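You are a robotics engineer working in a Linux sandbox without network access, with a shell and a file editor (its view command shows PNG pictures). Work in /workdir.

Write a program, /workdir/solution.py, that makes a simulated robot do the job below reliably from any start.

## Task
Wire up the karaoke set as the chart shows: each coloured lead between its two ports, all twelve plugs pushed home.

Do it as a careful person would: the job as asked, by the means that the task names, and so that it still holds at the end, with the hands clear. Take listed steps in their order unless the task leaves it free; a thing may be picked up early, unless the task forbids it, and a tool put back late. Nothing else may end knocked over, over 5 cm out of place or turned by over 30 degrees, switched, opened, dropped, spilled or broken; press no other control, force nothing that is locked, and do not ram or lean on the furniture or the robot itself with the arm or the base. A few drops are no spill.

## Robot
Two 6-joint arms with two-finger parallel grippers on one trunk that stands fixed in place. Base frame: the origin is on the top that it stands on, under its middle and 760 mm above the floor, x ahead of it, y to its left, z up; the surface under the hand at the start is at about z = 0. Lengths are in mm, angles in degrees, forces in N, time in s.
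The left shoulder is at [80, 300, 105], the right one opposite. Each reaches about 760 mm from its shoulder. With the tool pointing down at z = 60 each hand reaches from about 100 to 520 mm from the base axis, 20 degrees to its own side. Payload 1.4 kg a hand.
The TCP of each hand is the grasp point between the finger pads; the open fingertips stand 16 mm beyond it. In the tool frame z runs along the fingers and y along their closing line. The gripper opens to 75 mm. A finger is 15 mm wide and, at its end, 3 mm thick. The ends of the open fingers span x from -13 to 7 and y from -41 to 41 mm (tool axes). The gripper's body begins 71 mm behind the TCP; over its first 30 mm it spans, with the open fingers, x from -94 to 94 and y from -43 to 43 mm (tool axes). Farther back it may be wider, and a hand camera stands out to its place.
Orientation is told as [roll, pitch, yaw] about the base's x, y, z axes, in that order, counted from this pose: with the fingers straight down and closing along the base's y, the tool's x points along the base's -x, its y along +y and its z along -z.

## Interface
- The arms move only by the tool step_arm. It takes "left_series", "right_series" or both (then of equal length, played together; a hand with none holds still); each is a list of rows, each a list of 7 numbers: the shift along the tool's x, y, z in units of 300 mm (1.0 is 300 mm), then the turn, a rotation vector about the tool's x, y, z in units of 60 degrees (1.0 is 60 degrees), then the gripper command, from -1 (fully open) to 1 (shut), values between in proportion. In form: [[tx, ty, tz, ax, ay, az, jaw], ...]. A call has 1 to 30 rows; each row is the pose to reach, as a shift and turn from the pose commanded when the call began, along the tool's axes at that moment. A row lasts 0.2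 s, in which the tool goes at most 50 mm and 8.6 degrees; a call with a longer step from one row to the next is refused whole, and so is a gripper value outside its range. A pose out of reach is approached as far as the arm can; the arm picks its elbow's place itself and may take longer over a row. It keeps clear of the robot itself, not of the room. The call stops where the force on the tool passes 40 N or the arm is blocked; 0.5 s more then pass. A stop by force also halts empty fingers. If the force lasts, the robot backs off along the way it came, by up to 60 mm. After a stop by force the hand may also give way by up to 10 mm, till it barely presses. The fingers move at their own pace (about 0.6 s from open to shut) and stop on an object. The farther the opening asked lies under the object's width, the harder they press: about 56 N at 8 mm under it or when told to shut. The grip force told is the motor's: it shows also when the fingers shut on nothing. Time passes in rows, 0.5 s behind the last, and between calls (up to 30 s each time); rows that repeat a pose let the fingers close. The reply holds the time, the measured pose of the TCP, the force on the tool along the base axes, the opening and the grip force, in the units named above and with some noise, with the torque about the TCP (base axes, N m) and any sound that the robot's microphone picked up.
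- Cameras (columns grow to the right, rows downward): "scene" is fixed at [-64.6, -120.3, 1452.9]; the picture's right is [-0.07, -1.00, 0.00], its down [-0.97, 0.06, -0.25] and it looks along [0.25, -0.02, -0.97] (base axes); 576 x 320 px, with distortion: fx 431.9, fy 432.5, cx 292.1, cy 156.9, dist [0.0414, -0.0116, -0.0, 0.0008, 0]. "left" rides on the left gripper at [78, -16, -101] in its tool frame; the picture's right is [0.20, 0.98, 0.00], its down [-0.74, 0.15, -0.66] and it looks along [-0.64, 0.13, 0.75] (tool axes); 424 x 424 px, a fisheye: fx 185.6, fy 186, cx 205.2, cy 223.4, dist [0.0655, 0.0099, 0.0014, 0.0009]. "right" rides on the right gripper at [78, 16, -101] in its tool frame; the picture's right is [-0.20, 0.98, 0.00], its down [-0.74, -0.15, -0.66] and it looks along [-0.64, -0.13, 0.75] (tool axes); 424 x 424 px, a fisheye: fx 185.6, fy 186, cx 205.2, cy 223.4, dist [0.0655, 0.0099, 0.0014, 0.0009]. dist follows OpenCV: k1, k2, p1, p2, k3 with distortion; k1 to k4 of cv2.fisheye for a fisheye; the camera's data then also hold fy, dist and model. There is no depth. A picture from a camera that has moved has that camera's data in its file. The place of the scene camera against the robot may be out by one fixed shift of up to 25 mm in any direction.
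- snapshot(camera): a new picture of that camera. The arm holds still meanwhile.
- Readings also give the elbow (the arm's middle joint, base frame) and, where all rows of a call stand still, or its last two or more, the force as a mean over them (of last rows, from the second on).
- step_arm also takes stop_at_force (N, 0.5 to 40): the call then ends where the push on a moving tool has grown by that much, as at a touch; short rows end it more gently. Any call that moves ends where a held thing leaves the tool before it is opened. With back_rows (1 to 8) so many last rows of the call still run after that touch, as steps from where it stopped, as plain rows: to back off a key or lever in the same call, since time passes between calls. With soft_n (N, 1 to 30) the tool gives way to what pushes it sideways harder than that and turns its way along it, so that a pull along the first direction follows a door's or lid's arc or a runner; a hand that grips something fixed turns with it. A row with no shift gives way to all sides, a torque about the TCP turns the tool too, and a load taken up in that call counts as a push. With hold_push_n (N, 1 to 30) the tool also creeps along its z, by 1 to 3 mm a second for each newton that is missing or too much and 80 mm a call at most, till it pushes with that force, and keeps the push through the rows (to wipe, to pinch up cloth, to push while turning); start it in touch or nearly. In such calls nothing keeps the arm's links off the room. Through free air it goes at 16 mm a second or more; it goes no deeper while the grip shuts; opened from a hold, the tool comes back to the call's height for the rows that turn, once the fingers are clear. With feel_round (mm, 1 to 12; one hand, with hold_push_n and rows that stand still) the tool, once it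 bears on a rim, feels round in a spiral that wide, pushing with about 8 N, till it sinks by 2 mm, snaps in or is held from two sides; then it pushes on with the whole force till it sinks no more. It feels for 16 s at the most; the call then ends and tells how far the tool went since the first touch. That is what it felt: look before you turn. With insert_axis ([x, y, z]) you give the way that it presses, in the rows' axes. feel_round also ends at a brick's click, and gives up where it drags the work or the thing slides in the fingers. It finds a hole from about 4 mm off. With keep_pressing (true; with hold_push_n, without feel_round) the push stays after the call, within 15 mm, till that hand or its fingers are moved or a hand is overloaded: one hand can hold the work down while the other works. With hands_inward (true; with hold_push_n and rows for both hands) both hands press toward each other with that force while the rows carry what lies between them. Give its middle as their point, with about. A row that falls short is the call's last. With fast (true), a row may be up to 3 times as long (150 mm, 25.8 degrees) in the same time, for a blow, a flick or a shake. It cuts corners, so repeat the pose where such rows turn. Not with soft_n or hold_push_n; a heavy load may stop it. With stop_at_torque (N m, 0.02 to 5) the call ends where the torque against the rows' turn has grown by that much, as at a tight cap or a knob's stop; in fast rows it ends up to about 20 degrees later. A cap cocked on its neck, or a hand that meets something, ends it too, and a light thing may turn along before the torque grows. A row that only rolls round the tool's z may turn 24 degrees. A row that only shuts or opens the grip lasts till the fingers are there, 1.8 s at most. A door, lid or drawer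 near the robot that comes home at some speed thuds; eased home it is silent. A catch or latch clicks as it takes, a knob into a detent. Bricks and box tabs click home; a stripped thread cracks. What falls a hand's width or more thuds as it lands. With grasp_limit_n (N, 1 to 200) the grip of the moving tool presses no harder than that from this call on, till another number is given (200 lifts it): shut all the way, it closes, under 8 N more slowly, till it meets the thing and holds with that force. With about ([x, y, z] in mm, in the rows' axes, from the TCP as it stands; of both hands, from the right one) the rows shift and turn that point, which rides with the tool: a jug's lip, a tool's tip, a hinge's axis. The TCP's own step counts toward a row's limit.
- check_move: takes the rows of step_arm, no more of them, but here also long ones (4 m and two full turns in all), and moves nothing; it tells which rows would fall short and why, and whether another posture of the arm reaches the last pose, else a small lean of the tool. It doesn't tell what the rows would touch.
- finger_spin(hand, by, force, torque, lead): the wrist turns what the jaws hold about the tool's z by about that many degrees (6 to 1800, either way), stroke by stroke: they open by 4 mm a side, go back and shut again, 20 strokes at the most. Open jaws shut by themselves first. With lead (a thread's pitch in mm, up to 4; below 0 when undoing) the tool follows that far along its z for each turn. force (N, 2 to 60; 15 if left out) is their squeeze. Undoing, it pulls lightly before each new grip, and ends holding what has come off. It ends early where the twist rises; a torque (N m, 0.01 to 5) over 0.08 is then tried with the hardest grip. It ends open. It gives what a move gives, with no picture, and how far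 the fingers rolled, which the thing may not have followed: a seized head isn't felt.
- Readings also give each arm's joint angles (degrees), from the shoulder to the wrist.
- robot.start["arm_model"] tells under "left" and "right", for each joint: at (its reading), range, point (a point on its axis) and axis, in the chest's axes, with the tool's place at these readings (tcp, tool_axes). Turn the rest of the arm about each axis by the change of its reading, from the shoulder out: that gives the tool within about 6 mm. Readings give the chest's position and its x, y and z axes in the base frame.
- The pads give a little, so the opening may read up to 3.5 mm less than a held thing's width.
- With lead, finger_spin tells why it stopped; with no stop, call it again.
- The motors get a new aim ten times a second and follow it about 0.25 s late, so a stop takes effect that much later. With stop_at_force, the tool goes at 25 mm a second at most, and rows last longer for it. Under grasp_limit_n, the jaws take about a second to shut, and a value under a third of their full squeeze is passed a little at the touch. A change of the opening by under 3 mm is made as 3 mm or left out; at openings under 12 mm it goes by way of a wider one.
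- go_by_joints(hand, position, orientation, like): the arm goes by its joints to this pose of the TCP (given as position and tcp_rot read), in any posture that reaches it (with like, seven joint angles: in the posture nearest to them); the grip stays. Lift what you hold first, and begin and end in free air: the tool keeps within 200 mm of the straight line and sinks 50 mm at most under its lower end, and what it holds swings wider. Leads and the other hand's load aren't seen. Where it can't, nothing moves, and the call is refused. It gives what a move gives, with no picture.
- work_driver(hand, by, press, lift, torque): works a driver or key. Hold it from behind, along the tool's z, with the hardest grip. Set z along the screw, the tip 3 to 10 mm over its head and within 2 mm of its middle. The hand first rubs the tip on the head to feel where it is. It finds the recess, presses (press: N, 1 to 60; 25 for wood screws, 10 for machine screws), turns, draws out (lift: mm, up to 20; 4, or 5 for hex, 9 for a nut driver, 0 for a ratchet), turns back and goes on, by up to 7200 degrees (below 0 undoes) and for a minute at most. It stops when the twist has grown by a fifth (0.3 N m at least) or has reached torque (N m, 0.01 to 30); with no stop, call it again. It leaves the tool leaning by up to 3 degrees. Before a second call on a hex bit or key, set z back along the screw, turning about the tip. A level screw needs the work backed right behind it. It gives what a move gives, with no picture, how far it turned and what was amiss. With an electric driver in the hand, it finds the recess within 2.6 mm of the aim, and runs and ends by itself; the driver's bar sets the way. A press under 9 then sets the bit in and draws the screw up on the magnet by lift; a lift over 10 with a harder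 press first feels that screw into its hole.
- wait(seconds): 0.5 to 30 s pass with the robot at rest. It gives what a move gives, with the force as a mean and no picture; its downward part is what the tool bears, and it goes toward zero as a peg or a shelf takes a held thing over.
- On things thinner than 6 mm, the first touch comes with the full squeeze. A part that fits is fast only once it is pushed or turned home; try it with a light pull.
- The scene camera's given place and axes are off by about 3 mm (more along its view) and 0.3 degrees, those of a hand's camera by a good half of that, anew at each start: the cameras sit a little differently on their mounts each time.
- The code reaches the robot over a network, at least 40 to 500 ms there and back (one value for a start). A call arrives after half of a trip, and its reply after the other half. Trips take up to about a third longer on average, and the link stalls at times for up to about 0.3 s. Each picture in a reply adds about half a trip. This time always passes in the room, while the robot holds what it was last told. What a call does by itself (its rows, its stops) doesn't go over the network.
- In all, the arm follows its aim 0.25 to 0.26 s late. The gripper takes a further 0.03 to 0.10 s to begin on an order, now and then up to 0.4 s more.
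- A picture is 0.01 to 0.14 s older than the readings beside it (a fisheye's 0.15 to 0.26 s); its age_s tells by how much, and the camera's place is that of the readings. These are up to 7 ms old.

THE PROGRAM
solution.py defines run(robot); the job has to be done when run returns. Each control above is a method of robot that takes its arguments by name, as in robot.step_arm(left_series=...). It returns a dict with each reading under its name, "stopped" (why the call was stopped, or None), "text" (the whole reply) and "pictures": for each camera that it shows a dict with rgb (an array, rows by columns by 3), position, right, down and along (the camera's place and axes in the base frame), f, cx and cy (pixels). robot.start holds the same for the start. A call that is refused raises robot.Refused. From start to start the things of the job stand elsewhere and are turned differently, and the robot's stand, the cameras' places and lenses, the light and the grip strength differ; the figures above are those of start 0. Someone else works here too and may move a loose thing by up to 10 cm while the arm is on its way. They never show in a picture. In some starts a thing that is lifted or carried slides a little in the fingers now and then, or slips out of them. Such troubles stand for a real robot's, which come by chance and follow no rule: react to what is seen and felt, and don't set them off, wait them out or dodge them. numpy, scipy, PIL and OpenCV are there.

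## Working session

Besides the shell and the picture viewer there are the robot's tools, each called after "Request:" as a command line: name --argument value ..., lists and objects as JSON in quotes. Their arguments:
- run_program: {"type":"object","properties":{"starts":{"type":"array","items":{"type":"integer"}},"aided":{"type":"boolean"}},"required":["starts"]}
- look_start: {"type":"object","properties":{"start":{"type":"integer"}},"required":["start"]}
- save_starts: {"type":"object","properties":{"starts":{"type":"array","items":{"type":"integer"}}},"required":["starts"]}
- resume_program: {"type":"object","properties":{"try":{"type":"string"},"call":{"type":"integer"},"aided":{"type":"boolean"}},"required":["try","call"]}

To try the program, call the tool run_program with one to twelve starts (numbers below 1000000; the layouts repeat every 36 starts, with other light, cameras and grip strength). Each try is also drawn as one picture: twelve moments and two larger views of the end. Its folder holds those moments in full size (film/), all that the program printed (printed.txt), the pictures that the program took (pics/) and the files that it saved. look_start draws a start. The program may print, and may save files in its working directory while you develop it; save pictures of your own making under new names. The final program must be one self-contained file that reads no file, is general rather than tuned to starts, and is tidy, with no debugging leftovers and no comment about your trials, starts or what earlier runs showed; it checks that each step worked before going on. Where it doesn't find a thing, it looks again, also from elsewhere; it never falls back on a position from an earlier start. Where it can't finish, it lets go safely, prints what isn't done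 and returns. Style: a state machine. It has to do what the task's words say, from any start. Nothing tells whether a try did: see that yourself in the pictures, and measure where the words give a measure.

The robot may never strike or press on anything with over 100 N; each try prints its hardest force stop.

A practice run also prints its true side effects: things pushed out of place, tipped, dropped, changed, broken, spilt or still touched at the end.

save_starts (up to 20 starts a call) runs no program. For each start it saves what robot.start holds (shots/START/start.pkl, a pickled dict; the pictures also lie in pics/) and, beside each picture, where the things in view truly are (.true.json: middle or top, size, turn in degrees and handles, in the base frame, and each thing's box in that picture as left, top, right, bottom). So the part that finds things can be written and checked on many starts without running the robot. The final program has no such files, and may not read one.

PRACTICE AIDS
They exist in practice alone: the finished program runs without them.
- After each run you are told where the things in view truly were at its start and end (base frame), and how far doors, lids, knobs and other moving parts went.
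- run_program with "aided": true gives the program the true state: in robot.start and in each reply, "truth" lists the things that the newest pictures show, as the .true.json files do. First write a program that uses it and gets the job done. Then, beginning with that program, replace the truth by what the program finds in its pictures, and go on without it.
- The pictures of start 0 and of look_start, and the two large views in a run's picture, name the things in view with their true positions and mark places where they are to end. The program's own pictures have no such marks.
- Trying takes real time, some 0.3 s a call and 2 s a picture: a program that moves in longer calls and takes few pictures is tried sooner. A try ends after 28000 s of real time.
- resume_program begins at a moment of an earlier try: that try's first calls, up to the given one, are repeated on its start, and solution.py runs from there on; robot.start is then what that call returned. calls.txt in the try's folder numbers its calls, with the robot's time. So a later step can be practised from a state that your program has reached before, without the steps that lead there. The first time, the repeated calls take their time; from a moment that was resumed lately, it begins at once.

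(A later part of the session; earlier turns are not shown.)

View /workdir/runs/032_start0/film.png

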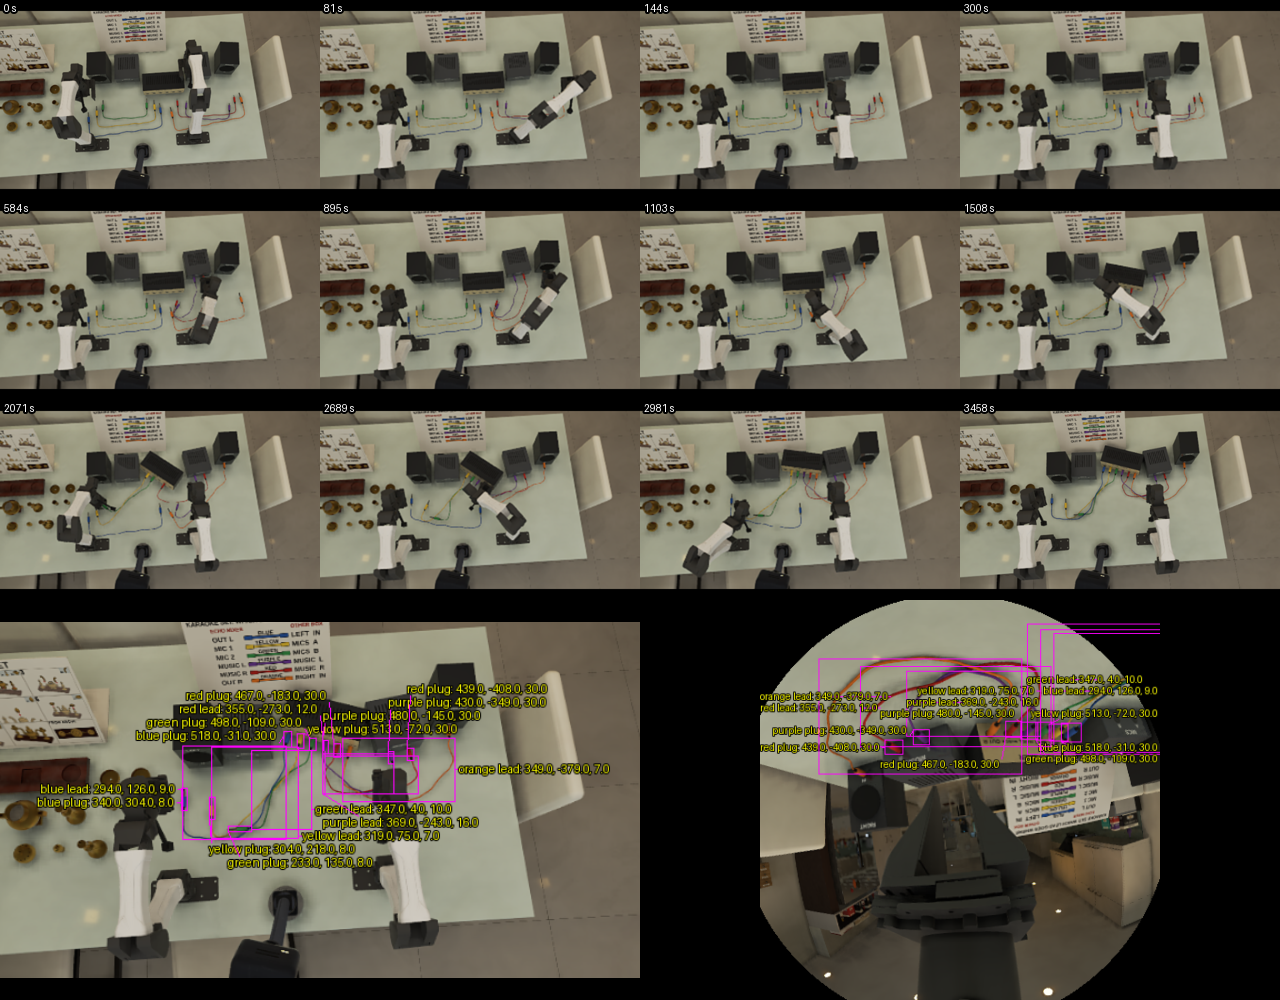

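```bash
cd /workdir/runs/032_start0 && wc trace.txt && cut -c1-170 trace.txt | head -150
```

```text
  564  9410 48315 trace.txt
   0 SURVEY None None
  35    TROUBLE the right arm cannot reach [ 280. -599.  200.]
  35 RECOVER None None
  35 SURVEY None None
  70    TROUBLE the right arm cannot reach [ 279. -599.  201.]
  70 RECOVER None None
  70 SURVEY None None
 106 LEFT(439,234,-0.3) MICS(439,74,-0.2) MIXER(349,-146,0.4) MUSIC(426,-366,1.9) RIGHT(457,-531,-6.7) 
     bl(214,322,3) ye(250,275,4) gr(284,237,-0) gr(281,-37,-2) ye(268,-86,-0) bl(246,-122,-0) or(215,-187,8) re(285,-230,-3) pu(265,-280,-11) pu(237,-543,-7) re(287,-582,
 106 LOCATE the green plug for MICS B left
 110 PICK the green plug for MICS B left tilt 46 [283.8 236.3   6.8  -1.4  -1.8] spot None
 116      down [ 2.2 -1.8  1.3] f [-1.2  1.5  3.7]
 119    TROUBLE the green plug for MICS B does not show between the fingers
 119 RECOVER the green plug for MICS B left
 119 LAY_DOWN the green plug for MICS B left
 123      down [ 2.  -0.1  1.3] f [-0.8 -0.4  0.4]
 127 LOCATE the purple plug for MUSIC L right
 131 PICK the purple plug for MUSIC L right tilt 46 [ 234.8 -543.6    4.8   -1.5   -6.5] spot None
 137      down [ 0.3 -1.1  1.1] f [-1.1 -0.5  2.8]
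 140 CARRY the purple plug for MUSIC L right
 146      gap 14.3 side -0.8 up -23.5 F  box [ 426.8 -364.9   29.     3. ] held [ -0.8 -10.8  -1.5   0. ] 0.80 f [-0.8 -0.7  1.7]
 146 ENTER the purple plug for MUSIC L right
 148      gap 8.1 side -1.0 up -0.9 F  box [ 426.8 -365.6   28.2    2.6] held [ -0.9 -10.6  -1.5   0. ] 0.75 f [ 1.1 -0.2  0.5]
 150      gap 5.5 side -0.5 up 1.4 F  box [ 426.6 -366.2   28.3    2.7] held [ -0.7 -10.6  -1.5   0. ] 0.75 f [ 1.2  0.2 -1.2]
 152      gap 4.0 side 0.1 up -0.6 F  box [ 426.9 -366.1   28.1    2.5] held [ -0.9 -10.7  -1.5   0. ] 0.80 f [ 0.2  0.4 -0.2]
 154      gap 4.9 side -0.8 up 0.4 F  box [ 426.7 -366.7   28.     2.5] held [ -1.  -10.8  -1.5   0. ] 0.80 f [-0.8  1.1  0.1]
 156      gap 4.1 side 0.3 up 0.5 F  box [ 426.9 -366.6   28.1    2.5] held [ -1.3 -10.7  -1.5   0. ] 0.80 f [ 0.7  0.3 -0.2]
 158      gap 1.4 side -0.3 up -1.0 F  box [ 426.6 -366.7   28.2    2.8] held [ -1.2 -10.5  -1.5   0. ] 0.80 f [0.5 0.1 0. ]
 160      gap -1.2 side 2.1 up 1.0 F [0] box [ 427.  -365.8   28.     2.8] held [ -0.9 -10.9  -1.5   0. ] 0.85 f [ 0.8 -0.4 -0.4]
 162      gap -5.2 side 0.5 up -3.0 F [1 0 0] box [ 427.  -365.3   28.     3. ] held [ -0.9 -10.9  -1.5   0. ] 0.80 f [ 0.2 -0.3  0.5]
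 164      gap -9.0 side 0.0 up -2.1 F [3.5 0.  0. ] box [ 427.6 -366.1   28.5    3.2] held [ -0.8 -10.8  -1.5   0. ] 0.80 f [-2.2  0.7 -3.6]
 164 PUSH the purple plug for MUSIC L right
 166      gap -11.5 side 0.0 up -0.2 F [3.5] box [ 428.1 -365.4   28.5    3.4] held [ -0.6 -11.3  -4.5   0. ] 0.80 f [-4.2 -0.1 -1.4]
 168      gap -12.5 side 0.2 up -0.0 F [3.5] box [ 428.  -364.8   28.3    3.4] held [ -0.8 -11.4  -4.5   0. ] 0.75 f [-4.9 -1.6  2.6]
 170      gap -13.1 side 0.3 up -0.1 F [5.] box [ 428.3 -365.2   28.6    3.3] held [ -0.7 -11.5  -4.5   0. ] 0.75 f [-5.6  0.6  0.3]
 172      gap -13.4 side 0.2 up 0.0 F [6.5] box [ 428.8 -364.7   29.1    3.3] held [ -0.8 -11.3  -4.5   0. ] 0.85 f [-5.8 -0.2  2.7]
 174      gap -14.0 side 0.1 up 0.1 F [8.] box [ 429.2 -365.1   29.3    3.6] held [ -1.1 -11.6  -4.5   0. ] 0.80 f [-9.5 -0.   1. ]
 176      gap -14.6 side 0.0 up 0.0 F [9.5] box [ 429.9 -364.2   29.5    3.2] held [ -1.  -11.5  -4.5   0. ] 0.85 f [-10.1   0.4  -1.2]
 178      gap -16.0 side 0.2 up -0.2 F [11.] box [ 432.1 -361.8   29.4    2.4] held [ -1.1 -11.8  -4.5   0. ] 0.85 f [-9.4  0.7 -1.8]
 181 VERIFY the purple plug for MUSIC L right
 185      measure True 1.0 seen 1.0 False [ 429.1 -361.3    1.4]
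 185 LOCATE the red plug for MUSIC R right
 189 PICK the red plug for MUSIC R right tilt 46 [ 283.8 -582.2    5.3   -0.7   -0.4] spot None
 195      down [-0.  -0.9  1.5] f [-0.8  1.6  0.3]
 198 CARRY the red plug for MUSIC R right
 204      gap 14.1 side 0.7 up -21.9 F  box [ 429.  -362.8   29.4    0.7] held [ -0.7 -11.6  -1.5   0. ] 0.80 f [ 0.4 -1.3  1.8]
 204 ENTER the red plug for MUSIC R right
 206      gap 9.4 side -0.9 up -0.8 F  box [ 429.6 -364.1   28.4    1.9] held [ -0.6 -11.6  -1.5   0. ] 0.80 f [-0.9  0.6 -0.2]
 208      gap 6.1 side -0.2 up 1.3 F  box [ 429.7 -362.5   28.6    2.1] held [ -0.4 -11.4  -1.5   0. ] 0.80 f [ 1.2 -1.5  0.7]
 210      gap 3.7 side -1.0 up 0.4 F  box [ 429.4 -364.3   28.7    1.9] held [ -0.6 -11.6  -1.5   0. ] 0.75 f [2.  0.  0.1]
 212      gap 2.2 side -0.6 up -0.4 F  box [ 428.6 -364.3   29.     0.9] held [ -0.9 -11.5  -1.5   0. ] 0.75 f [ 0.9 -0.4 -0.6]
 214      gap 5.3 side 1.1 up 0.3 F  box [ 429.7 -363.9   29.     1.4] held [ -0.5 -11.3  -1.5   0. ] 0.80 f [ 1.5 -0.5  0.7]
 216      gap 2.4 side 1.3 up 0.2 F  box [ 429.9 -362.8   28.6    1.8] held [ -0.5 -11.5  -1.5   0. ] 0.80 f [-1.6  0.3 -0.9]
 218      gap -1.4 side -1.7 up -1.1 F [0] box [ 429.3 -364.2   28.7    1.1] held [ -0.4 -11.6  -1.5   0. ] 0.75 f [2.2 0.1 0.5]
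 220      gap -1.9 side 0.6 up -1.8 F [1 0 0] box [ 429.7 -363.2   28.9    1.2] held [ -0.5 -11.3  -1.5   0. ] 0.80 f [ 0.2 -0.4  0.1]
 222      gap -4.4 side 0.0 up -0.4 F [2 0 0] box [ 429.5 -363.7   29.2    1.2] held [ -0.5 -11.7  -1.5   0. ] 0.75 f [-2.2  1.4 -1.5]
 224      gap -5.3 side -0.1 up -0.5 F [3.5 0.  0. ] box [ 430.  -362.4   29.5    1.2] held [ -0.1 -11.3  -1.5   0. ] 0.75 f [-2.1  0.4 -1.4]
 226      gap -6.0 side -0.1 up -0.6 F [5 0 0] box [ 430.3 -362.7   29.9    1.3] held [ -0.7 -11.5  -1.5   0. ] 0.80 f [-2.4  0.7 -1.5]
 226 PUSH the red plug for MUSIC R right
 228      gap -6.5 side -0.3 up 0.0 F [3.5] box [ 429.9 -362.2   29.5    1.2] held [ -0.6 -11.7  -2.2  -0.2] 0.80 f [-3.5 -0.6  1.3]
 230      gap -7.2 side -0.2 up 0.0 F [5.] box [ 430.3 -362.1   29.9    1.2] held [ -0.7 -11.3  -2.2  -0.2] 0.80 f [-4.9  0.2 -1.1]
 232      gap -9.8 side -0.1 up 0.1 F [6.5] box [ 430.3 -362.2   29.8    1.5] held [ -0.8 -11.9  -2.2  -0.2] 0.75 f [-6.2  1.4 -0.2]
 234      gap -10.2 side -0.2 up 0.1 F [6.5] box [ 430.5 -362.2   30.2    1.3] held [ -0.8 -11.5  -2.2  -0.2] 0.75 f [-6.8  0.3 -0.2]
 236      gap -10.3 side -0.3 up -0.1 F [8.] box [ 430.9 -361.8   30.4    1.3] held [ -0.5 -11.4  -2.2  -0.2] 0.75 f [-7.8 -1.  -1. ]
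 238      gap -10.4 side -0.4 up -0.0 F [9.5] box [ 431.6 -362.    30.5    1.4] held [ -0.6 -11.4  -2.2  -0.2] 0.80 f [-10.   -1.1  -0.2]
 240      gap -11.2 side 0.4 up -2.2 F [11.] box [ 439.6 -367.1   31.4    2.8] held [ -0.8 -11.7  -2.2  -0.2] 0.80 f [-5.4 -2.2 -6. ]
 243 VERIFY the red plug for MUSIC R right
 247      measure False 2.8 seen 99.0 False [ 438.2 -366.7    3.6]
 251      measure True 3.5 seen 3.5 False [ 437.7 -366.3    3.8]
 251 KNOCK the red plug for MUSIC R right
 263 VERIFY the red plug for MUSIC R right
 267      measure True 2.9 seen 2.9 False [ 444.5 -368.6    5.2]
 267 KNOCK the red plug for MUSIC R right
 279 VERIFY the red plug for MUSIC R right
 283      measure True -0.3 seen -0.3 False [ 455.6 -370.5    8.1]
 283 LOCATE the orange plug for RIGHT IN right
 287 PICK the orange plug for RIGHT IN right tilt 46 [ 280.5 -622.5    6.4   -1.6    6.7] spot None
 293      down [-0.1 -0.6  0.8] f [-0.5 -1.3  1.6]
 296 CARRY the orange plug for RIGHT IN right
 302      gap 14.6 side -1.4 up -24.1 F  box [ 457.6 -531.3   27.6   -3.5] held [ -0.5 -10.5  -1.3   0. ] 0.75 f [-0.7 -0.6  1.8]
 302 ENTER the orange plug for RIGHT IN right
 304      gap 7.2 side -1.2 up 1.5 F  box [ 457.  -532.9   27.6   -4.1] held [ -0.9 -10.4  -1.3   0. ] 0.75 f [-0.7  0.8 -0.1]
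 306      gap 5.6 side -1.0 up -0.6 F  box [ 456.8 -533.5   27.5   -4.2] held [ -0.7 -10.2  -1.3   0. ] 0.75 f [ 0.9 -0.6  0. ]
 308      gap 3.4 side -0.2 up 0.9 F  box [ 456.6 -533.8   27.6   -4.1] held [ -1.1 -10.4  -1.3   0. ] 0.75 f [ 1.5 -1.3  0.5]
 310      gap 4.5 side 0.1 up -0.9 F  box [ 457.  -533.    27.7   -3.9] held [ -0.5 -10.3  -1.3   0. ] 0.70 f [-0.8  1.2 -0.6]
 312      gap 5.1 side 1.5 up 1.1 F  box [ 457.9 -532.2   27.7   -3.9] held [ -0.5 -10.   -1.3   0. ] 0.80 f [ 1.1 -1.9  0.3]
 314      gap 0.9 side -0.9 up -0.3 F  box [ 457.6 -532.1   28.    -3.8] held [ -0.5 -10.5  -1.3   0. ] 0.75 f [-0.  -0.4  0.1]
 316      gap -0.8 side 1.5 up -0.8 F [0] box [ 457.6 -532.4   28.1   -3.8] held [ -0.6 -10.1  -1.3   0. ] 0.75 f [ 0.7 -0.9  0.6]
 318      gap -3.5 side -0.3 up -1.0 F [1 0 0] box [ 457.5 -532.6   27.9   -3.7] held [ -0.8 -10.3  -1.3   0. ] 0.80 f [-1.8  1.  -1.6]
 320      gap -10.0 side -0.3 up -0.7 F [3.5 0.  0. ] box [ 458.  -531.5   28.7   -3.6] held [ -0.3 -10.3  -1.3   0. ] 0.75 f [ 0.3 -1.  -2.9]
 320 PUSH the orange plug for RIGHT IN right
 322      gap -11.1 side 0.3 up -0.0 F [3.5] box [ 458.5 -531.4   28.4   -3.6] held [ -0.9 -10.8  -1.9  -0.2] 0.80 f [-1.4 -1.6  0.6]
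 324      gap -11.9 side 0.1 up 0.1 F [5.] box [ 459.  -531.1   28.5   -3.5] held [ -0.7 -10.7  -1.9  -0.2] 0.70 f [-5.2  0.8 -0.4]
 326      gap -13.1 side 0.0 up -0.2 F [6.5] box [ 459.3 -530.9   28.6   -3.5] held [ -0.8 -10.7  -1.9  -0.2] 0.75 f [-8.8  2.8 -0.2]
 328      gap -16.7 side -0.2 up -0.3 F [8.] box [ 459.5 -530.8   29.    -3.3] held [ -0.6 -10.3  -1.9  -0.2] 0.80 f [-5.8  0.9 -0.1]
 330      gap -18.2 side -0.2 up 0.1 F [8.] box [ 459.7 -530.4   29.    -3.2] held [ -0.7 -10.7  -1.9  -0.2] 0.75 f [-8.1  0.5 -0.1]
 332      gap -18.5 side -0.6 up 0.0 F [9.5] box [ 460.1 -530.5   29.5   -3.1] held [ -0.6 -10.3  -1.9  -0.2] 0.75 f [-7.6  0.1  0.9]
 334      gap -18.9 side -0.2 up -0.1 F [11.] box [ 460.5 -530.1   29.7   -3.1] held [ -0.7 -10.2  -1.9  -0.2] 0.85 f [-11.    1.5   1.3]
 336      gap -19.4 side -0.5 up 0.1 F [12.5] box [ 460.7 -529.8   29.9   -3. ] held [ -0.6 -10.6  -1.9  -0.2] 0.80 f [-11.5  -0.   -0.7]
 338      gap -20.3 side -0.3 up 0.1 F [14.] box [ 461.1 -530.1   30.1   -2.9] held [ -0.9 -10.1  -1.9  -0.2] 0.75 f [-14.5   2.2   0.4]
 340      gap -20.9 side -0.2 up -1.2 F [15.5] box [ 465.3 -531.    30.3   -2.3] held [ -0.8 -10.4  -1.9  -0.2] 0.80 f [-15.    1.2  -1.5]
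 343 VERIFY the orange plug for RIGHT IN right
 347      measure True 8.6 seen 8.6 False [ 460.8 -531.    -4.6]
 347 KNOCK the orange plug for RIGHT IN right
 359 VERIFY the orange plug for RIGHT IN right
 363      measure False 8.6 seen 8.6 False [ 462.5 -531.7   -4.6]
 367      measure False 8.6 seen 8.6 False [ 462.6 -531.4   -4.4]
 371      measure True 6.6 seen 6.6 False [ 461.3 -533.7   -4.7]
 371 KNOCK the orange plug for RIGHT IN right
 381    ! stopped in row 3 (right hand): the force on the tool passed its limit at 64 N (the readings are from after the stop); the commanded pose is now the measured one
 381    TROUBLE the right arm was stopped: stopped in row 3 (right hand): the force on the tool passed its limit at 64 N (the readings are from after the stop); the comma
 381 RECOVER the orange plug for RIGHT IN right
 383 VERIFY the orange plug for RIGHT IN right
 387      measure False 6.6 seen 6.6 False [ 463.5 -532.    -4.3]
 391      measure False 6.6 seen 6.6 False [ 464.  -531.6   -4.2]
 395      measure True 7.0 seen 7.0 False [ 462.7 -534.2   -4.6]
 395 KNOCK the orange plug for RIGHT IN right
 405    ! stopped in row 3 (right hand): the force on the tool passed its limit at 151 N (the readings are from after the stop); the commanded pose is now the measured on
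 405    TROUBLE the right arm was stopped: stopped in row 3 (right hand): the force on the tool passed its limit at 151 N (the readings are from after the stop); the comm
 405 RECOVER the orange plug for RIGHT IN right
 407 VERIFY the orange plug for RIGHT IN right
 411      measure True 6.6 seen 6.6 False [ 464.8 -532.6   -4. ]
 411 KNOCK the orange plug for RIGHT IN right
 423 VERIFY the orange plug for RIGHT IN right
 427      measure False 6.6 seen 6.6 False [ 467.1 -533.2   -3.5]
 431      measure False 6.6 seen 6.6 False [ 467.6 -532.8   -3.7]
 435      measure False 6.6 seen 6.6 False [ 465.5 -535.1   -4.2]
 435 KNOCK the orange plug for RIGHT IN right
 445    ! None snap []
 447 VERIFY the orange plug for RIGHT IN right
 451      measure False 6.6 seen 6.6 True [ 468.8 -533.9   -3.5]
 455      measure False 6.6 seen 6.6 True [ 469.1 -533.5   -3.2]
 459      measure False 6.6 seen 6.6 True [ 467.6 -535.8   -4. ]
 459 KNOCK the orange plug for RIGHT IN right
 469    ! stopped in row 3 (right hand): the force on the tool passed its limit at 60 N (the readings are from after the stop); the commanded pose is now the measured one
 469    TROUBLE the right arm was stopped: stopped in row 3 (right hand): the force on the tool passed its limit at 60 N (the readings are from after the stop); the comma
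 469 RECOVER the orange plug for RIGHT IN right
 471 VERIFY the orange plug for RIGHT IN right
 475      measure False 6.6 seen 6.6 True [ 471.2 -534.4   -3. ]
 479      measure False 6.6 seen 6.6 True [ 472.1 -534.3   -2.7]
 483      measure False 6.6 seen 6.6 True [ 471.  -536.4   -3.4]
 483 KNOCK the orange plug for RIGHT IN right
 495 VERIFY the orange plug for RIGHT IN right
 499      measure False 6.6 seen 6.6 False [ 486.1 -533.4    5.4]
 503      measure False 6.6 seen 6.6 False [ 512.  -539.7    2.6]
 507      measure False 6.6 seen 6.6 False [ 512.3 -543.4    0.8]
 507 KNOCK the orange plug for RIGHT IN right
 519 VERIFY the orange plug for RIGHT IN right
 523      measure False 6.6 seen 6.6 False [ 522.9 -538.5   -0.9]
 527      measure False 6.6 seen 6.6 False [ 522.9 -538.3   -0.6]
```

```bash
cd /workdir/runs/032_start0 && tail -n +151 trace.txt | grep -v "^ *[0-9]* *TROUBLE the right arm was stopped" | sed -e 's/held \[.*\] 0\.[0-9]* f/f/' -e 's/ (the readings.*//' -e 's/the \([a-z]*\) plug for/\1/' -e 's/  */ /g' | cut -c1-130 | grep -v "VERIFY\|RECOVER" | head -260
```

```text
 531 measure True -1.1 seen -1.1 False [ 521.5 -540.7 -1.4]
 531 LOCATE red MIXER MUSIC R right
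 535 PICK red MIXER MUSIC R right tilt 46 [ 283.3 -218.4 5.6 -0.6 -22.8] spot None
 541 down [3.6 3.6 1.8] f [-0.6 1.4 2.1]
 544 CARRY red MIXER MUSIC R right
 550 gap 16.5 side -0.2 up -21.1 F box [ 350.7 -144.3 31.4 0.4] f [-1.3 1. 1.7]
 550 ENTER red MIXER MUSIC R right
 552 gap 8.4 side -1.2 up -1.0 F box [ 350.4 -142.7 31.3 0.6] f [-0.1 -0.7 -0.4]
 554 gap 4.8 side -0.4 up 0.3 F box [ 350.5 -143.1 31.1 0.5] f [-0.1 0.1 0.5]
 556 gap 4.1 side 0.5 up -1.5 F box [ 351. -142.9 30.9 0.5] f [-0.8 -0.7 -0.2]
 558 gap 5.7 side 0.3 up 1.4 F box [ 350.8 -142.7 31. 0.6] f [ 0.6 -0.5 -1.2]
 560 gap 3.3 side -0.2 up 1.0 F box [ 351.5 -143.3 30.7 0.5] f [-1.2 -1. -1.2]
 562 gap 1.5 side 0.1 up -0.5 F box [ 351.5 -143.4 30.9 0.5] f [ 1.5 1.5 -0.2]
 564 gap -0.4 side -0.1 up 0.5 F [0] box [ 351.3 -143.6 30.9 0.5] f [ 0.6 -0.1 -1.7]
 566 gap -2.2 side -0.4 up -2.3 F [1 0 0] box [ 351.7 -144. 30.9 0.4] f [ 0.8 1.3 -0.1]
 568 gap -3.8 side 0.3 up -0.6 F [2 0 0] box [ 352.1 -143.9 31. 0.4] f [-1. -0.1 -2.3]
 570 gap -5.9 side 0.3 up -0.7 F [3.5 0. 0. ] box [ 352.2 -143.2 31.3 0.5] f [-1.4 -1.1 -1.6]
 570 PUSH red MIXER MUSIC R right
 572 gap -8.5 side 0.0 up 0.2 F [3.5] box [ 352.7 -143.7 31.3 0.4] f [-2.9 -1.7 -0.5]
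 574 gap -9.9 side 0.0 up -0.1 F [3.5] box [ 352.9 -144.2 31.4 0.3] f [-4.4 -1.2 0.2]
 576 gap -11.0 side 0.0 up 0.3 F [5.] box [ 353.2 -144.9 31.3 0.2] f [-7.8 -0. 1.1]
 578 gap -11.7 side 0.0 up 0.3 F [6.5] box [ 353.6 -144.8 31.5 0.2] f [-6.8 -1.9 -0.4]
 580 gap -12.2 side 0.1 up 0.2 F [8.] box [ 354. -145.1 32.1 0.1] f [-9.4 -2.1 -0.9]
 582 gap -14.3 side 0.0 up 0.1 F [9.5] box [ 354.4 -145. 32.2 0.1] f [-7.8 1. 0.1]
 583 ! None snap []
 584 gap -15.8 side 0.0 up 0.2 F [9.5] box [ 354.7 -145.3 32.2 0.1] f [-10.8 0.5 -0.6]
 591 measure True 0.0 seen -2.2 True [ 349.9 -145.1 0.4]
 591 LOCATE yellow MIXER MIC 1 right
 595 PICK yellow MIXER MIC 1 right tilt 46 [266.5 -80.9 6.2 -2.6 2.2] spot None
 601 down [1.8 1.9 1. ] f [-1.9 -1.6 1.7]
 604 CARRY yellow MIXER MIC 1 right
 610 gap 12.3 side 2.9 up -20.9 F box [ 349.8 -142.9 30.7 0.5] f [-0.6 1.1 1.4]
 610 ENTER yellow MIXER MIC 1 right
 612 gap 7.2 side 1.9 up -0.2 F box [ 349.8 -141.9 30.4 0.6] f [-0.5 1.1 0.4]
 614 gap 5.0 side -0.1 up 0.6 F box [ 349.2 -141.8 30.2 0.7] f [-0.3 -0. -0.4]
 616 gap 5.0 side -0.9 up 0.5 F box [ 349.6 -142.2 30.3 0.5] f [-0.3 0.5 -0.9]
 618 gap 3.4 side -0.6 up -1.6 F box [ 349.5 -141.8 30.1 0.5] f [-0. 1.4 0.4]
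 620 gap 4.3 side 0.9 up 0.1 F box [ 349.8 -142.5 30.1 0.5] f [-0.3 -0.1 0.1]
 622 gap 1.6 side 0.3 up 0.8 F box [ 349.2 -141.4 30.2 0.6] f [1. 1.7 0.3]
 624 gap 0.4 side -0.9 up 0.0 F [0] box [ 349.4 -141.7 30.1 0.6] f [ 0.1 -1.1 -0.1]
 626 gap -2.6 side 0.3 up -2.8 F [1 0 0] box [ 349.9 -142.2 30.3 0.5] f [0.1 1.6 0.2]
 628 gap -7.5 side -0.0 up -1.8 F [3.5 0. 0. ] box [ 350.2 -142.5 30.6 0.3] f [-1.1 -1.2 -2.6]
 628 PUSH yellow MIXER MIC 1 right
 630 gap -11.9 side -0.0 up 0.0 F [3.5] box [ 350.6 -142.9 30.6 0.2] f [-0.8 1.3 -1.6]
 632 gap -14.8 side 0.1 up 0.1 F [3.5] box [ 350.9 -142.9 30.5 0.2] f [-2.4 -0.3 -1.6]
 634 gap -18.2 side -0.1 up -0.0 F [3.5] box [ 350.8 -142.8 30.2 0.2] f [-2.3 -1.5 -0.9]
 636 gap -19.3 side 0.1 up 0.1 F [3.5] box [ 351.1 -143.3 30.2 0.1] f [-4.3 -0.3 0.1]
 638 gap -19.9 side -0.0 up 0.1 F [5.] box [ 351.5 -143.5 30.7 0.1] f [-5.1 2.8 0.9]
 640 gap -20.6 side 0.1 up 0.1 F [6.5] box [ 351.6 -143.6 30.8 -0. ] f [-7.4 0.1 0.4]
 642 gap -21.1 side -0.0 up -0.1 F [8.] box [ 351.7 -144.1 30.9 -0.1] f [-9.3 -0.6 0.4]
 644 gap -24.6 side 0.1 up -0.4 F [9.5] box [ 351.8 -144.3 31.1 -0.2] f [-8.5 -0.2 -1.3]
 645 ! None snap []
 646 gap -30.2 side 0.2 up -0.7 F [9.5] box [ 351.9 -144. 31. -0.1] f [-7. 0.4 -2.1]
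 653 measure False 2.0 seen 99.0 True [ 349.9 -144.9 0.3]
 657 measure False 2.0 seen 99.0 True [ 348.7 -143.3 0.6]
 661 measure False 2.0 seen 99.0 True [ 350.1 -144.7 0.4]
 661 KNOCK yellow MIXER MIC 1 right
 677 measure False 2.0 seen 99.0 False [ 349.7 -145.1 0.5]
 681 measure False 2.0 seen 99.0 False [ 348.4 -143.8 0.7]
 685 measure False 2.0 seen 99.0 False [ 349.7 -145.2 0.5]
 685 KNOCK yellow MIXER MIC 1 right
 701 measure False 2.0 seen 99.0 False [ 352.2 -144.4 -0.7]
 705 measure False 2.0 seen 99.0 False [ 351.6 -143. -0.6]
 709 measure False 2.0 seen 99.0 False [ 352.2 -144.4 -0.7]
 709 KNOCK yellow MIXER MIC 1 right
 725 measure False 2.0 seen 99.0 False [ 352.3 -145.4 -0.7]
 729 measure False 2.0 seen 99.0 False [ 351.2 -143.6 -0.5]
 733 measure False 2.0 seen 99.0 False [ 352.4 -145.5 -0.8]
 733 KNOCK yellow MIXER MIC 1 right
 743 ! stopped in row 3 (right hand): the force on the tool passed its limit at 59 N
 749 measure False 2.0 seen 99.0 False [ 359.1 -143.1 -3.6]
 753 measure False 2.0 seen 99.0 False [ 358.1 -141.7 -3.4]
 757 measure False 2.0 seen 99.0 False [ 359.1 -143.2 -3.6]
 757 KNOCK yellow MIXER MIC 1 right
 767 ! stopped in row 3 (right hand): the force on the tool passed its limit at 111 N
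 773 measure False 2.0 seen 99.0 False [ 369.6 -142.3 -7.4]
 777 measure False 2.0 seen 99.0 False [ 368.4 -141. -7.1]
 781 measure False 2.0 seen 99.0 False [ 369.6 -142.4 -7.3]
 781 KNOCK yellow MIXER MIC 1 right
 797 measure False 2.0 seen 99.0 False [ 390.2 -139.4 -15.2]
 801 measure False 2.0 seen 99.0 False [ 389. -139.3 -15.1]
 805 measure False 2.0 seen 99.0 False [ 389.9 -140. -15.2]
 805 KNOCK yellow MIXER MIC 1 right
 821 measure False 2.0 seen 99.0 False [ 409.8 -138.1 -22.9]
 825 measure False 2.0 seen 99.0 False [ 409.3 -138.9 -23.1]
 829 measure False 2.0 seen 99.0 False [ 410.2 -138.2 -23. ]
 829 KNOCK yellow MIXER MIC 1 right
 845 measure False 2.0 seen 99.0 False [ 426.2 -134.8 -29.5]
 849 measure False 2.0 seen 99.0 False [ 425. -135.8 -29.6]
 853 measure False 2.0 seen 99.0 False [ 426.2 -135.3 -29.6]
 857 measure False 2.0 seen 99.0 False [ 425.2 -134. -29.5]
 861 measure False 2.0 seen 99.0 False [ 424.5 -134.1 -29.4]
 865 measure False 2.0 seen 99.0 False [ 426.2 -135.1 -29.5]
 869 measure False 2.0 seen 99.0 False [ 425.1 -134.1 -29.5]
 873 measure False 2.0 seen 99.0 False [ 424.3 -134. -29.4]
 877 measure False 2.0 seen 99.0 False [ 426.2 -135.2 -29.6]
 881 measure False 2.0 seen 99.0 False [ 425.3 -134. -29.5]
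 885 measure False 2.0 seen 99.0 False [ 424.2 -133.9 -29.4]
 889 measure False 2.0 seen 99.0 False [ 425.8 -135.6 -29.5]
 893 measure False 2.0 seen 99.0 False [ 425. -133.4 -29.4]
 897 measure False 2.0 seen 99.0 False [ 424. -134.1 -29.4]
 901 measure False 2.0 seen 99.0 False [ 425.9 -135. -29.5]
 905 measure False 2.0 seen 99.0 False [ 424.8 -133.6 -29.4]
 909 measure False 2.0 seen 99.0 False [ 424.3 -134.3 -29.4]
 913 measure False 2.0 seen 99.0 False [ 426.1 -135.2 -29.5]
 913 MAKE_ROOM blue MIXER OUT L right
 967 TROUBLE MIXER is not in sight
 968 MAKE_ROOM blue MIXER OUT L right
 972 TROUBLE MIXER is not in sight
 973 LOCATE green MIXER MIC 2 right
 977 PICK green MIXER MIC 2 right tilt 46 [278.2 -33.3 6.8 -1.7 -1.4] spot None
 983 down [0.6 0.6 1.4] f [-0.8 -0.7 1.2]
 986 CARRY green MIXER MIC 2 right
 992 gap 8.9 side 1.3 up -24.0 F box [ 437.4 -104.5 29.6 -36.6] f [ 0. -0.1 1.4]
 992 ENTER green MIXER MIC 2 right
 994 gap 3.9 side 1.3 up -1.5 F box [ 436.5 -103.2 29.3 -36.4] f [-0.1 -0.6 -0.1]
 996 gap 5.1 side 1.6 up 2.1 F box [ 436.3 -102.9 29.4 -36.4] f [-0.5 -1.1 -0.4]
 998 gap 4.7 side -1.0 up 1.7 F box [ 436.8 -103.2 29.7 -36.5] f [1.2 2.9 0.4]
1000 gap 3.2 side 0.8 up -2.5 F box [ 436.3 -102.6 29.4 -36.3] f [-1.2 -2.3 -0.7]
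1002 gap 3.8 side 0.3 up 0.4 F box [ 436.2 -102.6 29.6 -36.3] f [-1.2 -2.3 -0.5]
1004 gap 2.7 side -0.8 up 1.4 F box [ 436.5 -102.8 29.7 -36.4] f [ 1.3 2. -0.1]
1006 gap -0.1 side -0.5 up -1.6 F [0] box [ 436.5 -103. 29.5 -36.4] f [-0.2 -0.6 -0.4]
1008 gap -4.3 side 1.3 up -1.4 F [1 0 0] box [ 436.9 -103.8 29.6 -36.6] f [ 0.7 1.9 -0.3]
1010 gap -13.2 side 0.2 up -0.6 F [3.5 0. 0. ] box [ 437. -104.3 29.6 -36.8] f [ 0.2 2. -1. ]
1010 PUSH green MIXER MIC 2 right
1012 gap -13.7 side -0.1 up -0.4 F [3.5] box [ 437.7 -105.3 29.6 -37. ] f [-1.1 4.1 0.3]
1014 gap -16.5 side 0.1 up 0.1 F [5.] box [ 437.7 -105.6 29.7 -37.1] f [-2.8 3.5 -0.6]
1016 gap -19.6 side 0.5 up 0.1 F [5.] box [ 438.1 -105.6 29.6 -37.1] f [-4.5 1.1 -1.6]
1018 gap -19.7 side 0.0 up -0.2 F [5.] box [ 438.2 -106.2 29.5 -37.3] f [-6.3 1.3 -0.4]
1020 gap -20.4 side -0.2 up -0.4 F [6.5] box [ 438.1 -106.5 29.9 -37.3] f [-5.7 3.7 -1.3]
1022 gap -21.0 side -0.1 up -0.5 F [8.] box [ 438.3 -107. 29.7 -37.4] f [-7.1 4. -0.8]
1024 gap -21.0 side -0.0 up -0.2 F [9.5] box [ 438.7 -107.5 30. -37.3] f [-7.8 6.9 -0.6]
1026 gap -21.8 side -0.0 up 0.0 F [11.] box [ 438.6 -108.1 30. -37.4] f [-9.3 7.1 -0.3]
1033 measure True 9.1 seen 9.1 False [ 436.6 -106.3 -36.8]
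1033 KNOCK green MIXER MIC 2 right
1049 measure True 7.8 seen 7.8 False [ 436.8 -106.8 -36.9]
1049 KNOCK green MIXER MIC 2 right
1065 measure True 4.7 seen 4.7 False [ 437.9 -107.1 -37. ]
1065 KNOCK green MIXER MIC 2 right
1081 measure True 3.4 seen 3.4 False [ 438.4 -107.2 -37.1]
1081 KNOCK green MIXER MIC 2 right
1097 measure True 3.0 seen 3.0 False [ 438.8 -107.6 -37.2]
1097 KNOCK green MIXER MIC 2 right
1113 measure True -1.2 seen -1.2 False [ 442.4 -108.9 -38.2]
1115 LOCATE green MICS B left
1121 PICK green MICS B left tilt 0 [284.6 221.9 7.1 -0.6 48.8] spot [270. 65.9]
1127 down [0.1 0.1 1.5] f [1.3 0.1 2.3]
1129 LAY_DOWN green MICS B left
1133 down [-0.6 0.4 0.3] f [-0.2 0.5 1.5]
1135 LOCATE yellow MICS A left
1149 PICK yellow MICS A left tilt 0 [250.2 273.4 5.6 -3.6 12.5] spot [290. 213.4]
1155 down [1.1 0.4 1.7] f [ 0. -0.6 3. ]
1157 LAY_DOWN yellow MICS A left
1161 down [-0.2 0.5 0.1] f [ 0.8 -0.1 1.8]
1163 LOCATE yellow MICS A left
1167 PICK yellow MICS A left tilt 46 [286.7 216.3 5. -4.5 -25.7] spot None
1173 down [ 1.7 -0.8 1. ] f [-3.9 1.2 3.6]
1176 TROUBLE yellow MICS A does not show between the fingers
1176 LAY_DOWN yellow MICS A left
1180 down [ 2.6 -0.6 1.4] f [-1.1 0.1 1.1]
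1182 LOCATE blue LEFT IN left
1204 PICK blue LEFT IN left tilt -15 [213.5 322.8 7.3 -0.1 3.5] spot [310. 298.8]
1210 down [1.2 0. 4.1] f [ 2.2 -0.4 5.8]
1212 LAY_DOWN blue LEFT IN left
1214 ! stopped in row 9 (left hand): the arm was blocked; the commanded pose is now the measured one None []
1214 TROUBLE the left arm was stopped: stopped in row 9 (left hand): the arm was blocked; the commanded pose is now the measured o
1214 LAY_DOWN blue LEFT IN left
1217 ! stopped in row 4 (left hand): the arm was blocked; the commanded pose is now the measured one None []
1217 TROUBLE the left arm was stopped: stopped in row 4 (left hand): the arm was blocked; the commanded pose is now the measured o
1219 SEARCH blue LEFT IN left
1241 LEFT(452,234,-2.7) MICS(437,75,-0.3) MIXER(443,-105,-37.8) MUSIC(453,-372,7.1) RIGHT(522,-541,-1.4) 
 bl(328,306,-1) ye(284,216,-29) gr(208,151,73) bl(242,-116,-1) or(212,-183,27) pu(260,-223,-21)
1243 LOCATE purple MIXER MUSIC L right
1276 PICK purple MIXER MUSIC L right tilt 0 [ 260.3 -222. 5.4 -0.8 -20.8] spot [ 310. -282.]
1282 down [0.9 0.3 1.9] f [1.6 0.3 4.3]
1284 LAY_DOWN purple MIXER MUSIC L right
1288 down [ 0.5 -0.1 2.6] f [1.5 0. 4.8]
1290 LOCATE orange MIXER OUT R right
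1299 PICK orange MIXER OUT R right tilt 0 [ 212.5 -181.8 7.5 0.2 23.7] spot [ 250. -145.8]
1305 down [-0.3 0.1 2.3] f [1.9 0.9 3.3]
1307 LAY_DOWN orange MIXER OUT R right
1311 down [-0.2 -0. 1.6] f [ 0.6 -0.2 1.6]
1313 LOCATE purple MIXER MUSIC L right
1317 PICK purple MIXER MUSIC L right tilt 46 [ 305.8 -280.8 5.3 -1.6 -41.5] spot None
1323 down [ 1.2 -0.5 0.3] f [-1.3 0.2 2.6]
1326 CARRY purple MIXER MUSIC L right
1332 gap 14.1 side -0.2 up -16.3 F box [ 443.4 -106.8 29.3 -37.9] f [1.3 2.8 0.9]
1332 ENTER purple MIXER MUSIC L right
1334 gap 5.4 side 0.3 up 6.7 F box [ 443.3 -105.7 28.6 -37.8] f [ 0.1 0.1 -0.5]
1336 gap 4.9 side 0.7 up -1.1 F box [ 443.5 -106.1 28.5 -37.8] f [-1.8 -2.2 -0.7]
1338 gap 4.8 side -0.6 up 1.0 F box [ 443.6 -106.2 28.8 -37.9] f [-1. -1. -0.3]
1340 gap 3.3 side 0.9 up -1.2 F box [ 443.5 -106.5 28.7 -37.9] f [-0.3 -0.3 -0.6]
1342 gap 2.8 side -0.3 up 0.2 F box [ 443.3 -105.5 29. -37.8] f [ 1.1 1.9 -0. ]
1344 gap 2.0 side 1.0 up 0.3 F box [ 442.9 -104.9 28.8 -37.8] f [-0.4 -2. -0.5]
1346 gap 0.8 side -0.4 up 0.6 F [0] box [ 443.6 -105.7 28.8 -37.9] f [-0.6 -1. 0.1]
1348 gap -0.6 side 0.2 up -0.5 F [1 0 0] box [ 443.9 -106.6 28.8 -38. ] f [-1.4 0. -0.5]
1350 gap -0.7 side -0.5 up -0.4 F [2 0 0] box [ 444. -107.3 28.8 -38. ] f [-2.9 -0.2 -0.2]
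1352 gap -0.7 side -0.8 up -0.5 F [3 0 0] box [ 444.2 -107.7 28.9 -38.2] f [-2.8 1.7 -0.1]
1354 gap -0.8 side -1.1 up -0.6 F [3.5 0. 1.4] box [ 444.3 -107.8 29. -38.2] f [-3.4 1. -0.3]
1356 gap -0.6 side -0.8 up 0.2 F [ 3.5 0. -1.4] box [ 444.2 -108. 28.7 -38.1] f [-2.2 3.7 0.6]
1358 gap -0.8 side -0.8 up 0.2 F [3.5 1.3 0.5] box [ 444.1 -107.9 29.2 -38.1] f [-2.3 3.4 -0.4]
1360 gap -0.5 side -0.7 up -0.0 F [ 3.5 -1.3 0.5] box [ 444.4 -108. 28.9 -38.1] f [-3.8 1. -0.6]
1362 gap -0.7 side 0.2 up -1.7 F [3.5 0. 2.8] box [ 444.2 -107.9 28.9 -38.1] f [-3.7 0.7 -0.6]
1364 gap -0.7 side 0.6 up -3.5 F [3.5 0. 4.2] box [ 444.4 -108.1 28.8 -38.2] f [-4.8 0.8 -0.8]
1366 gap -0.9 side -0.6 up 0.4 F [ 3.5 0. -2.8] box [ 444.4 -107.8 28.8 -38.2] f [-3.6 2.3 0.7]
1368 gap -1.1 side 1.0 up -5.0 F [3.5 0. 5.6] box [ 444.2 -107.7 29. -38.1] f [-3. 0.7 -0.6]
1370 gap -4.2 side -0.6 up -6.5 F [3.5 1.8 2.2] box [ 444.1 -107.7 28.8 -38.1] f [-4.2 0.1 -0.2]
1372 gap -4.9 side -0.6 up -6.1 F [3.5 1.8 2.2] box [ 444.1 -107.7 28.8 -38.1] f [-5. -0.4 0.2]
1374 gap -5.1 side -0.5 up -6.0 F [5. 1.8 2.2] box [ 444.3 -108.2 29.1 -38.2] f [-2.9 5.2 1.5]
1376 gap -5.3 side -0.5 up -6.1 F [6.5 1.8 2.2] box [ 444.4 -108.9 29.1 -38.3] f [-5.7 3.7 1. ]
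1378 gap -5.7 side -0.3 up -6.3 F [ 3.5 -1.8 2.2] box [ 444. -107.7 28.7 -38.2] f [-4.1 1. -0.4]
1378 PUSH purple MIXER MUSIC L right
1380 gap -8.3 side -0.2 up 0.3 F [3.5] box [ 444. -107.4 28.8 -38.1] f [-1.4 5. -0.6]
1382 gap -8.7 side -0.3 up 0.6 F [3.5] box [ 444.1 -107.7 28.9 -38.1] f [-2.8 3.4 0.2]
1384 gap -9.1 side -0.0 up 0.7 F [5.] box [ 444.5 -108.2 28.9 -38.1] f [-4.3 4.3 -0.1]
1386 gap -10.2 side -0.3 up 0.5 F [6.5] box [ 444.4 -108.8 29. -38.3] f [-5.6 8.1 2.7]
1388 gap -10.3 side -0.4 up 0.6 F [8.] box [ 444.7 -109.6 29. -38.3] f [-6.3 7.1 0.6]
1390 gap -12.7 side -0.3 up 0.4 F [9.5] box [ 444.8 -109.8 29.2 -38.5] f [-7.1 5.4 -0.5]
1391 ! None snap []
1392 gap -14.4 side -0.1 up 0.6 F [9.5] box [ 445. -109.9 29.1 -38.5] f [-6.1 8.1 -0.7]
1399 measure True 0.0 seen -0.9 True [ 442.6 -108.5 -38.2]
1399 LOCATE orange MIXER OUT R right
1408 PICK orange MIXER OUT R right tilt 0 [ 253.3 -149.7 6.1 -1.8 21.9] spot [ 270. -197.7]
1414 down [ 0.6 -0.6 1.9] f [-0.8 0. 2. ]
1416 LAY_DOWN orange MIXER OUT R right
1420 down [ 0.2 -0. 0.8] f [ 1.1 -0.2 3.2]
1422 LOCATE orange MIXER OUT R right
1426 PICK orange MIXER OUT R right tilt 46 [ 270.7 -199.7 6.5 -2.2 -1.5] spot None
1432 down [1.8 1. 0.9] f [-2.3 -2.9 3.6]
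1435 CARRY orange MIXER OUT R right
1441 gap 15.1 side 4.4 up -15.0 F box [ 443.5 -107. 28.9 -38.3] f [0.1 1.3 1.4]
1441 ENTER orange MIXER OUT R right
1443 gap 6.0 side 2.1 up 4.9 F box [ 443.9 -106.2 28.5 -38.2] f [ 0.6 1.9 -0.3]
1445 gap 5.0 side 1.8 up 0.5 F box [ 443.4 -105.3 28.5 -38. ] f [-0.1 -0.3 -0.2]
1447 gap 4.4 side 0.1 up -0.8 F box [ 443.2 -104.6 28.5 -37.9] f [ 0. -1.6 -0.1]
1449 gap 4.2 side -0.5 up 1.0 F box [ 443.8 -105.8 28.6 -38.1] f [0.1 0.8 0.1]
1451 gap 4.0 side 0.4 up -0.2 F box [ 443.3 -105.7 28.5 -38.1] f [-0.1 -1.4 -0.5]
1453 gap 2.0 side -1.0 up 0.6 F box [ 444.1 -106.5 28.5 -38.2] f [-0.1 1.1 0.5]
1455 gap -0.6 side 0.1 up -1.0 F [0] box [ 443.7 -105.7 28.5 -38.2] f [-0.1 -1.1 -0.6]
1457 gap -2.5 side -0.6 up -2.2 F [1 0 0] box [ 443.9 -106.3 28.6 -38.3] f [0. 1.3 0.4]
1459 gap -5.1 side -0.2 up -0.9 F [2 0 0] box [ 444.1 -107. 28.6 -38.3] f [ 0.1 2.1 -0.5]
1461 gap -10.6 side -0.2 up -1.1 F [3.5 0. 0. ] box [ 444.2 -106.8 28.8 -38.4] f [ 0.2 -0.3 -3.7]
1461 PUSH orange MIXER OUT R right
1463 gap -12.5 side 0.1 up -0.2 F [3.5] box [ 444.3 -107.7 28.8 -38.5] f [-1.3 2.4 -1.1]
1465 gap -13.1 side 0.2 up 0.1 F [3.5] box [ 444.7 -108. 28.5 -38.5] f [-3.1 1.8 -0.6]
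1467 gap -15.3 side 0.2 up 0.1 F [5.] box [ 444.8 -108.3 28.8 -38.5] f [-2. 3.8 -1.2]
1469 gap -18.6 side 0.2 up -0.2 F [5.] box [ 444.9 -108.3 28.6 -38.5] f [-3.4 0.6 -0.9]
1471 gap -19.2 side 0.1 up -0.0 F [5.] box [ 445. -108.4 28.6 -38.5] f [-4.4 2.2 -0.8]
1473 gap -19.7 side 0.1 up -0.0 F [6.5] box [ 445.1 -109.1 28.6 -38.7] f [-5.2 2.8 -1. ]
1475 gap -20.2 side -0.0 up 0.0 F [8.] box [ 445.3 -109.6 28.9 -38.7] f [-6.7 3.8 -0.1]
1477 gap -20.5 side 0.0 up -0.4 F [9.5] box [ 445.8 -110.3 28.9 -38.7] f [-6.3 6.7 -0.5]
1479 gap -21.5 side 0.3 up -1.4 F [11.] box [ 446.8 -113.6 28.9 -37.4] f [-4.3 6.9 -1.9]
1486 measure False 8.5 seen 99.0 False [ 444.7 -112.3 -36.6]
1490 measure False 8.5 seen 99.0 False [ 443.9 -110.3 -36.3]
1494 measure False 8.5 seen 99.0 False [ 445.7 -112.4 -36.4]
1494 KNOCK orange MIXER OUT R right
1510 measure False 8.5 seen 99.0 False [ 450.3 -118.1 -32.8]
1514 measure False 8.5 seen 99.0 False [ 450.7 -118. -32.7]
1518 measure False 8.5 seen 99.0 False [ 451.3 -118. -32.6]
1518 KNOCK orange MIXER OUT R right
```

```bash
cd /workdir/runs/032_start0 && tail -3 trace.txt; ls | head -20; ls pics | wc -l; head -c 1500 printed.txt
```

```text
1975 LEFT(442,235,-0.7) MICS(440,76,-0.2) MIXER(500,-124,-17.6) MUSIC(453,-372,7.1) RIGHT(522,-541,-1.4) 
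     bl(331,305,-3) ye(294,218,2) gr(225,128,82)
1975 real time 5692
calls.txt
film
film.png
log.pkl
pics
printed.txt
solution.py
states.pkl
trace.txt
1046
While at 'survey': the right arm cannot reach [ 280. -599.  200.]
While at 'survey': the right arm cannot reach [ 279. -599.  201.]
While at 'pick': the green plug for MICS B does not show between the fingers
While at 'knock': the right arm was stopped: stopped in row 3 (right hand): the force on the tool passed its limit at 64 N (the readings are from after the stop); the commanded pose is now the measured one
While at 'knock': the right arm was stopped: stopped in row 3 (right hand): the force on the tool passed its limit at 151 N (the readings are from after the stop); the commanded pose is now the measured one
While at 'knock': the right arm was stopped: stopped in row 3 (right hand): the force on the tool passed its limit at 60 N (the readings are from after the stop); the commanded pose is now the measured one
While at 'knock': the right arm was stopped: stopped in row 3 (right hand): the force on the tool passed its limit at 59 N (the readings are from after the stop); the commanded pose is now the measured one
While at 'knock': the right arm was stopped: stopped in row 3 (right hand): the force on the tool passed its limit at 111 N (the readings are from after the stop); the commanded pose is now the measured one
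While at 'make_room': MIXER is not in sight
While at 'make_room': MIXER is not in sight
While at 'pick': the yellow plug for MICS A does not show between the fingers
While at 'lay_down': the left arm was stopped: stopped in row 9 (left hand): the arm was bloc
```

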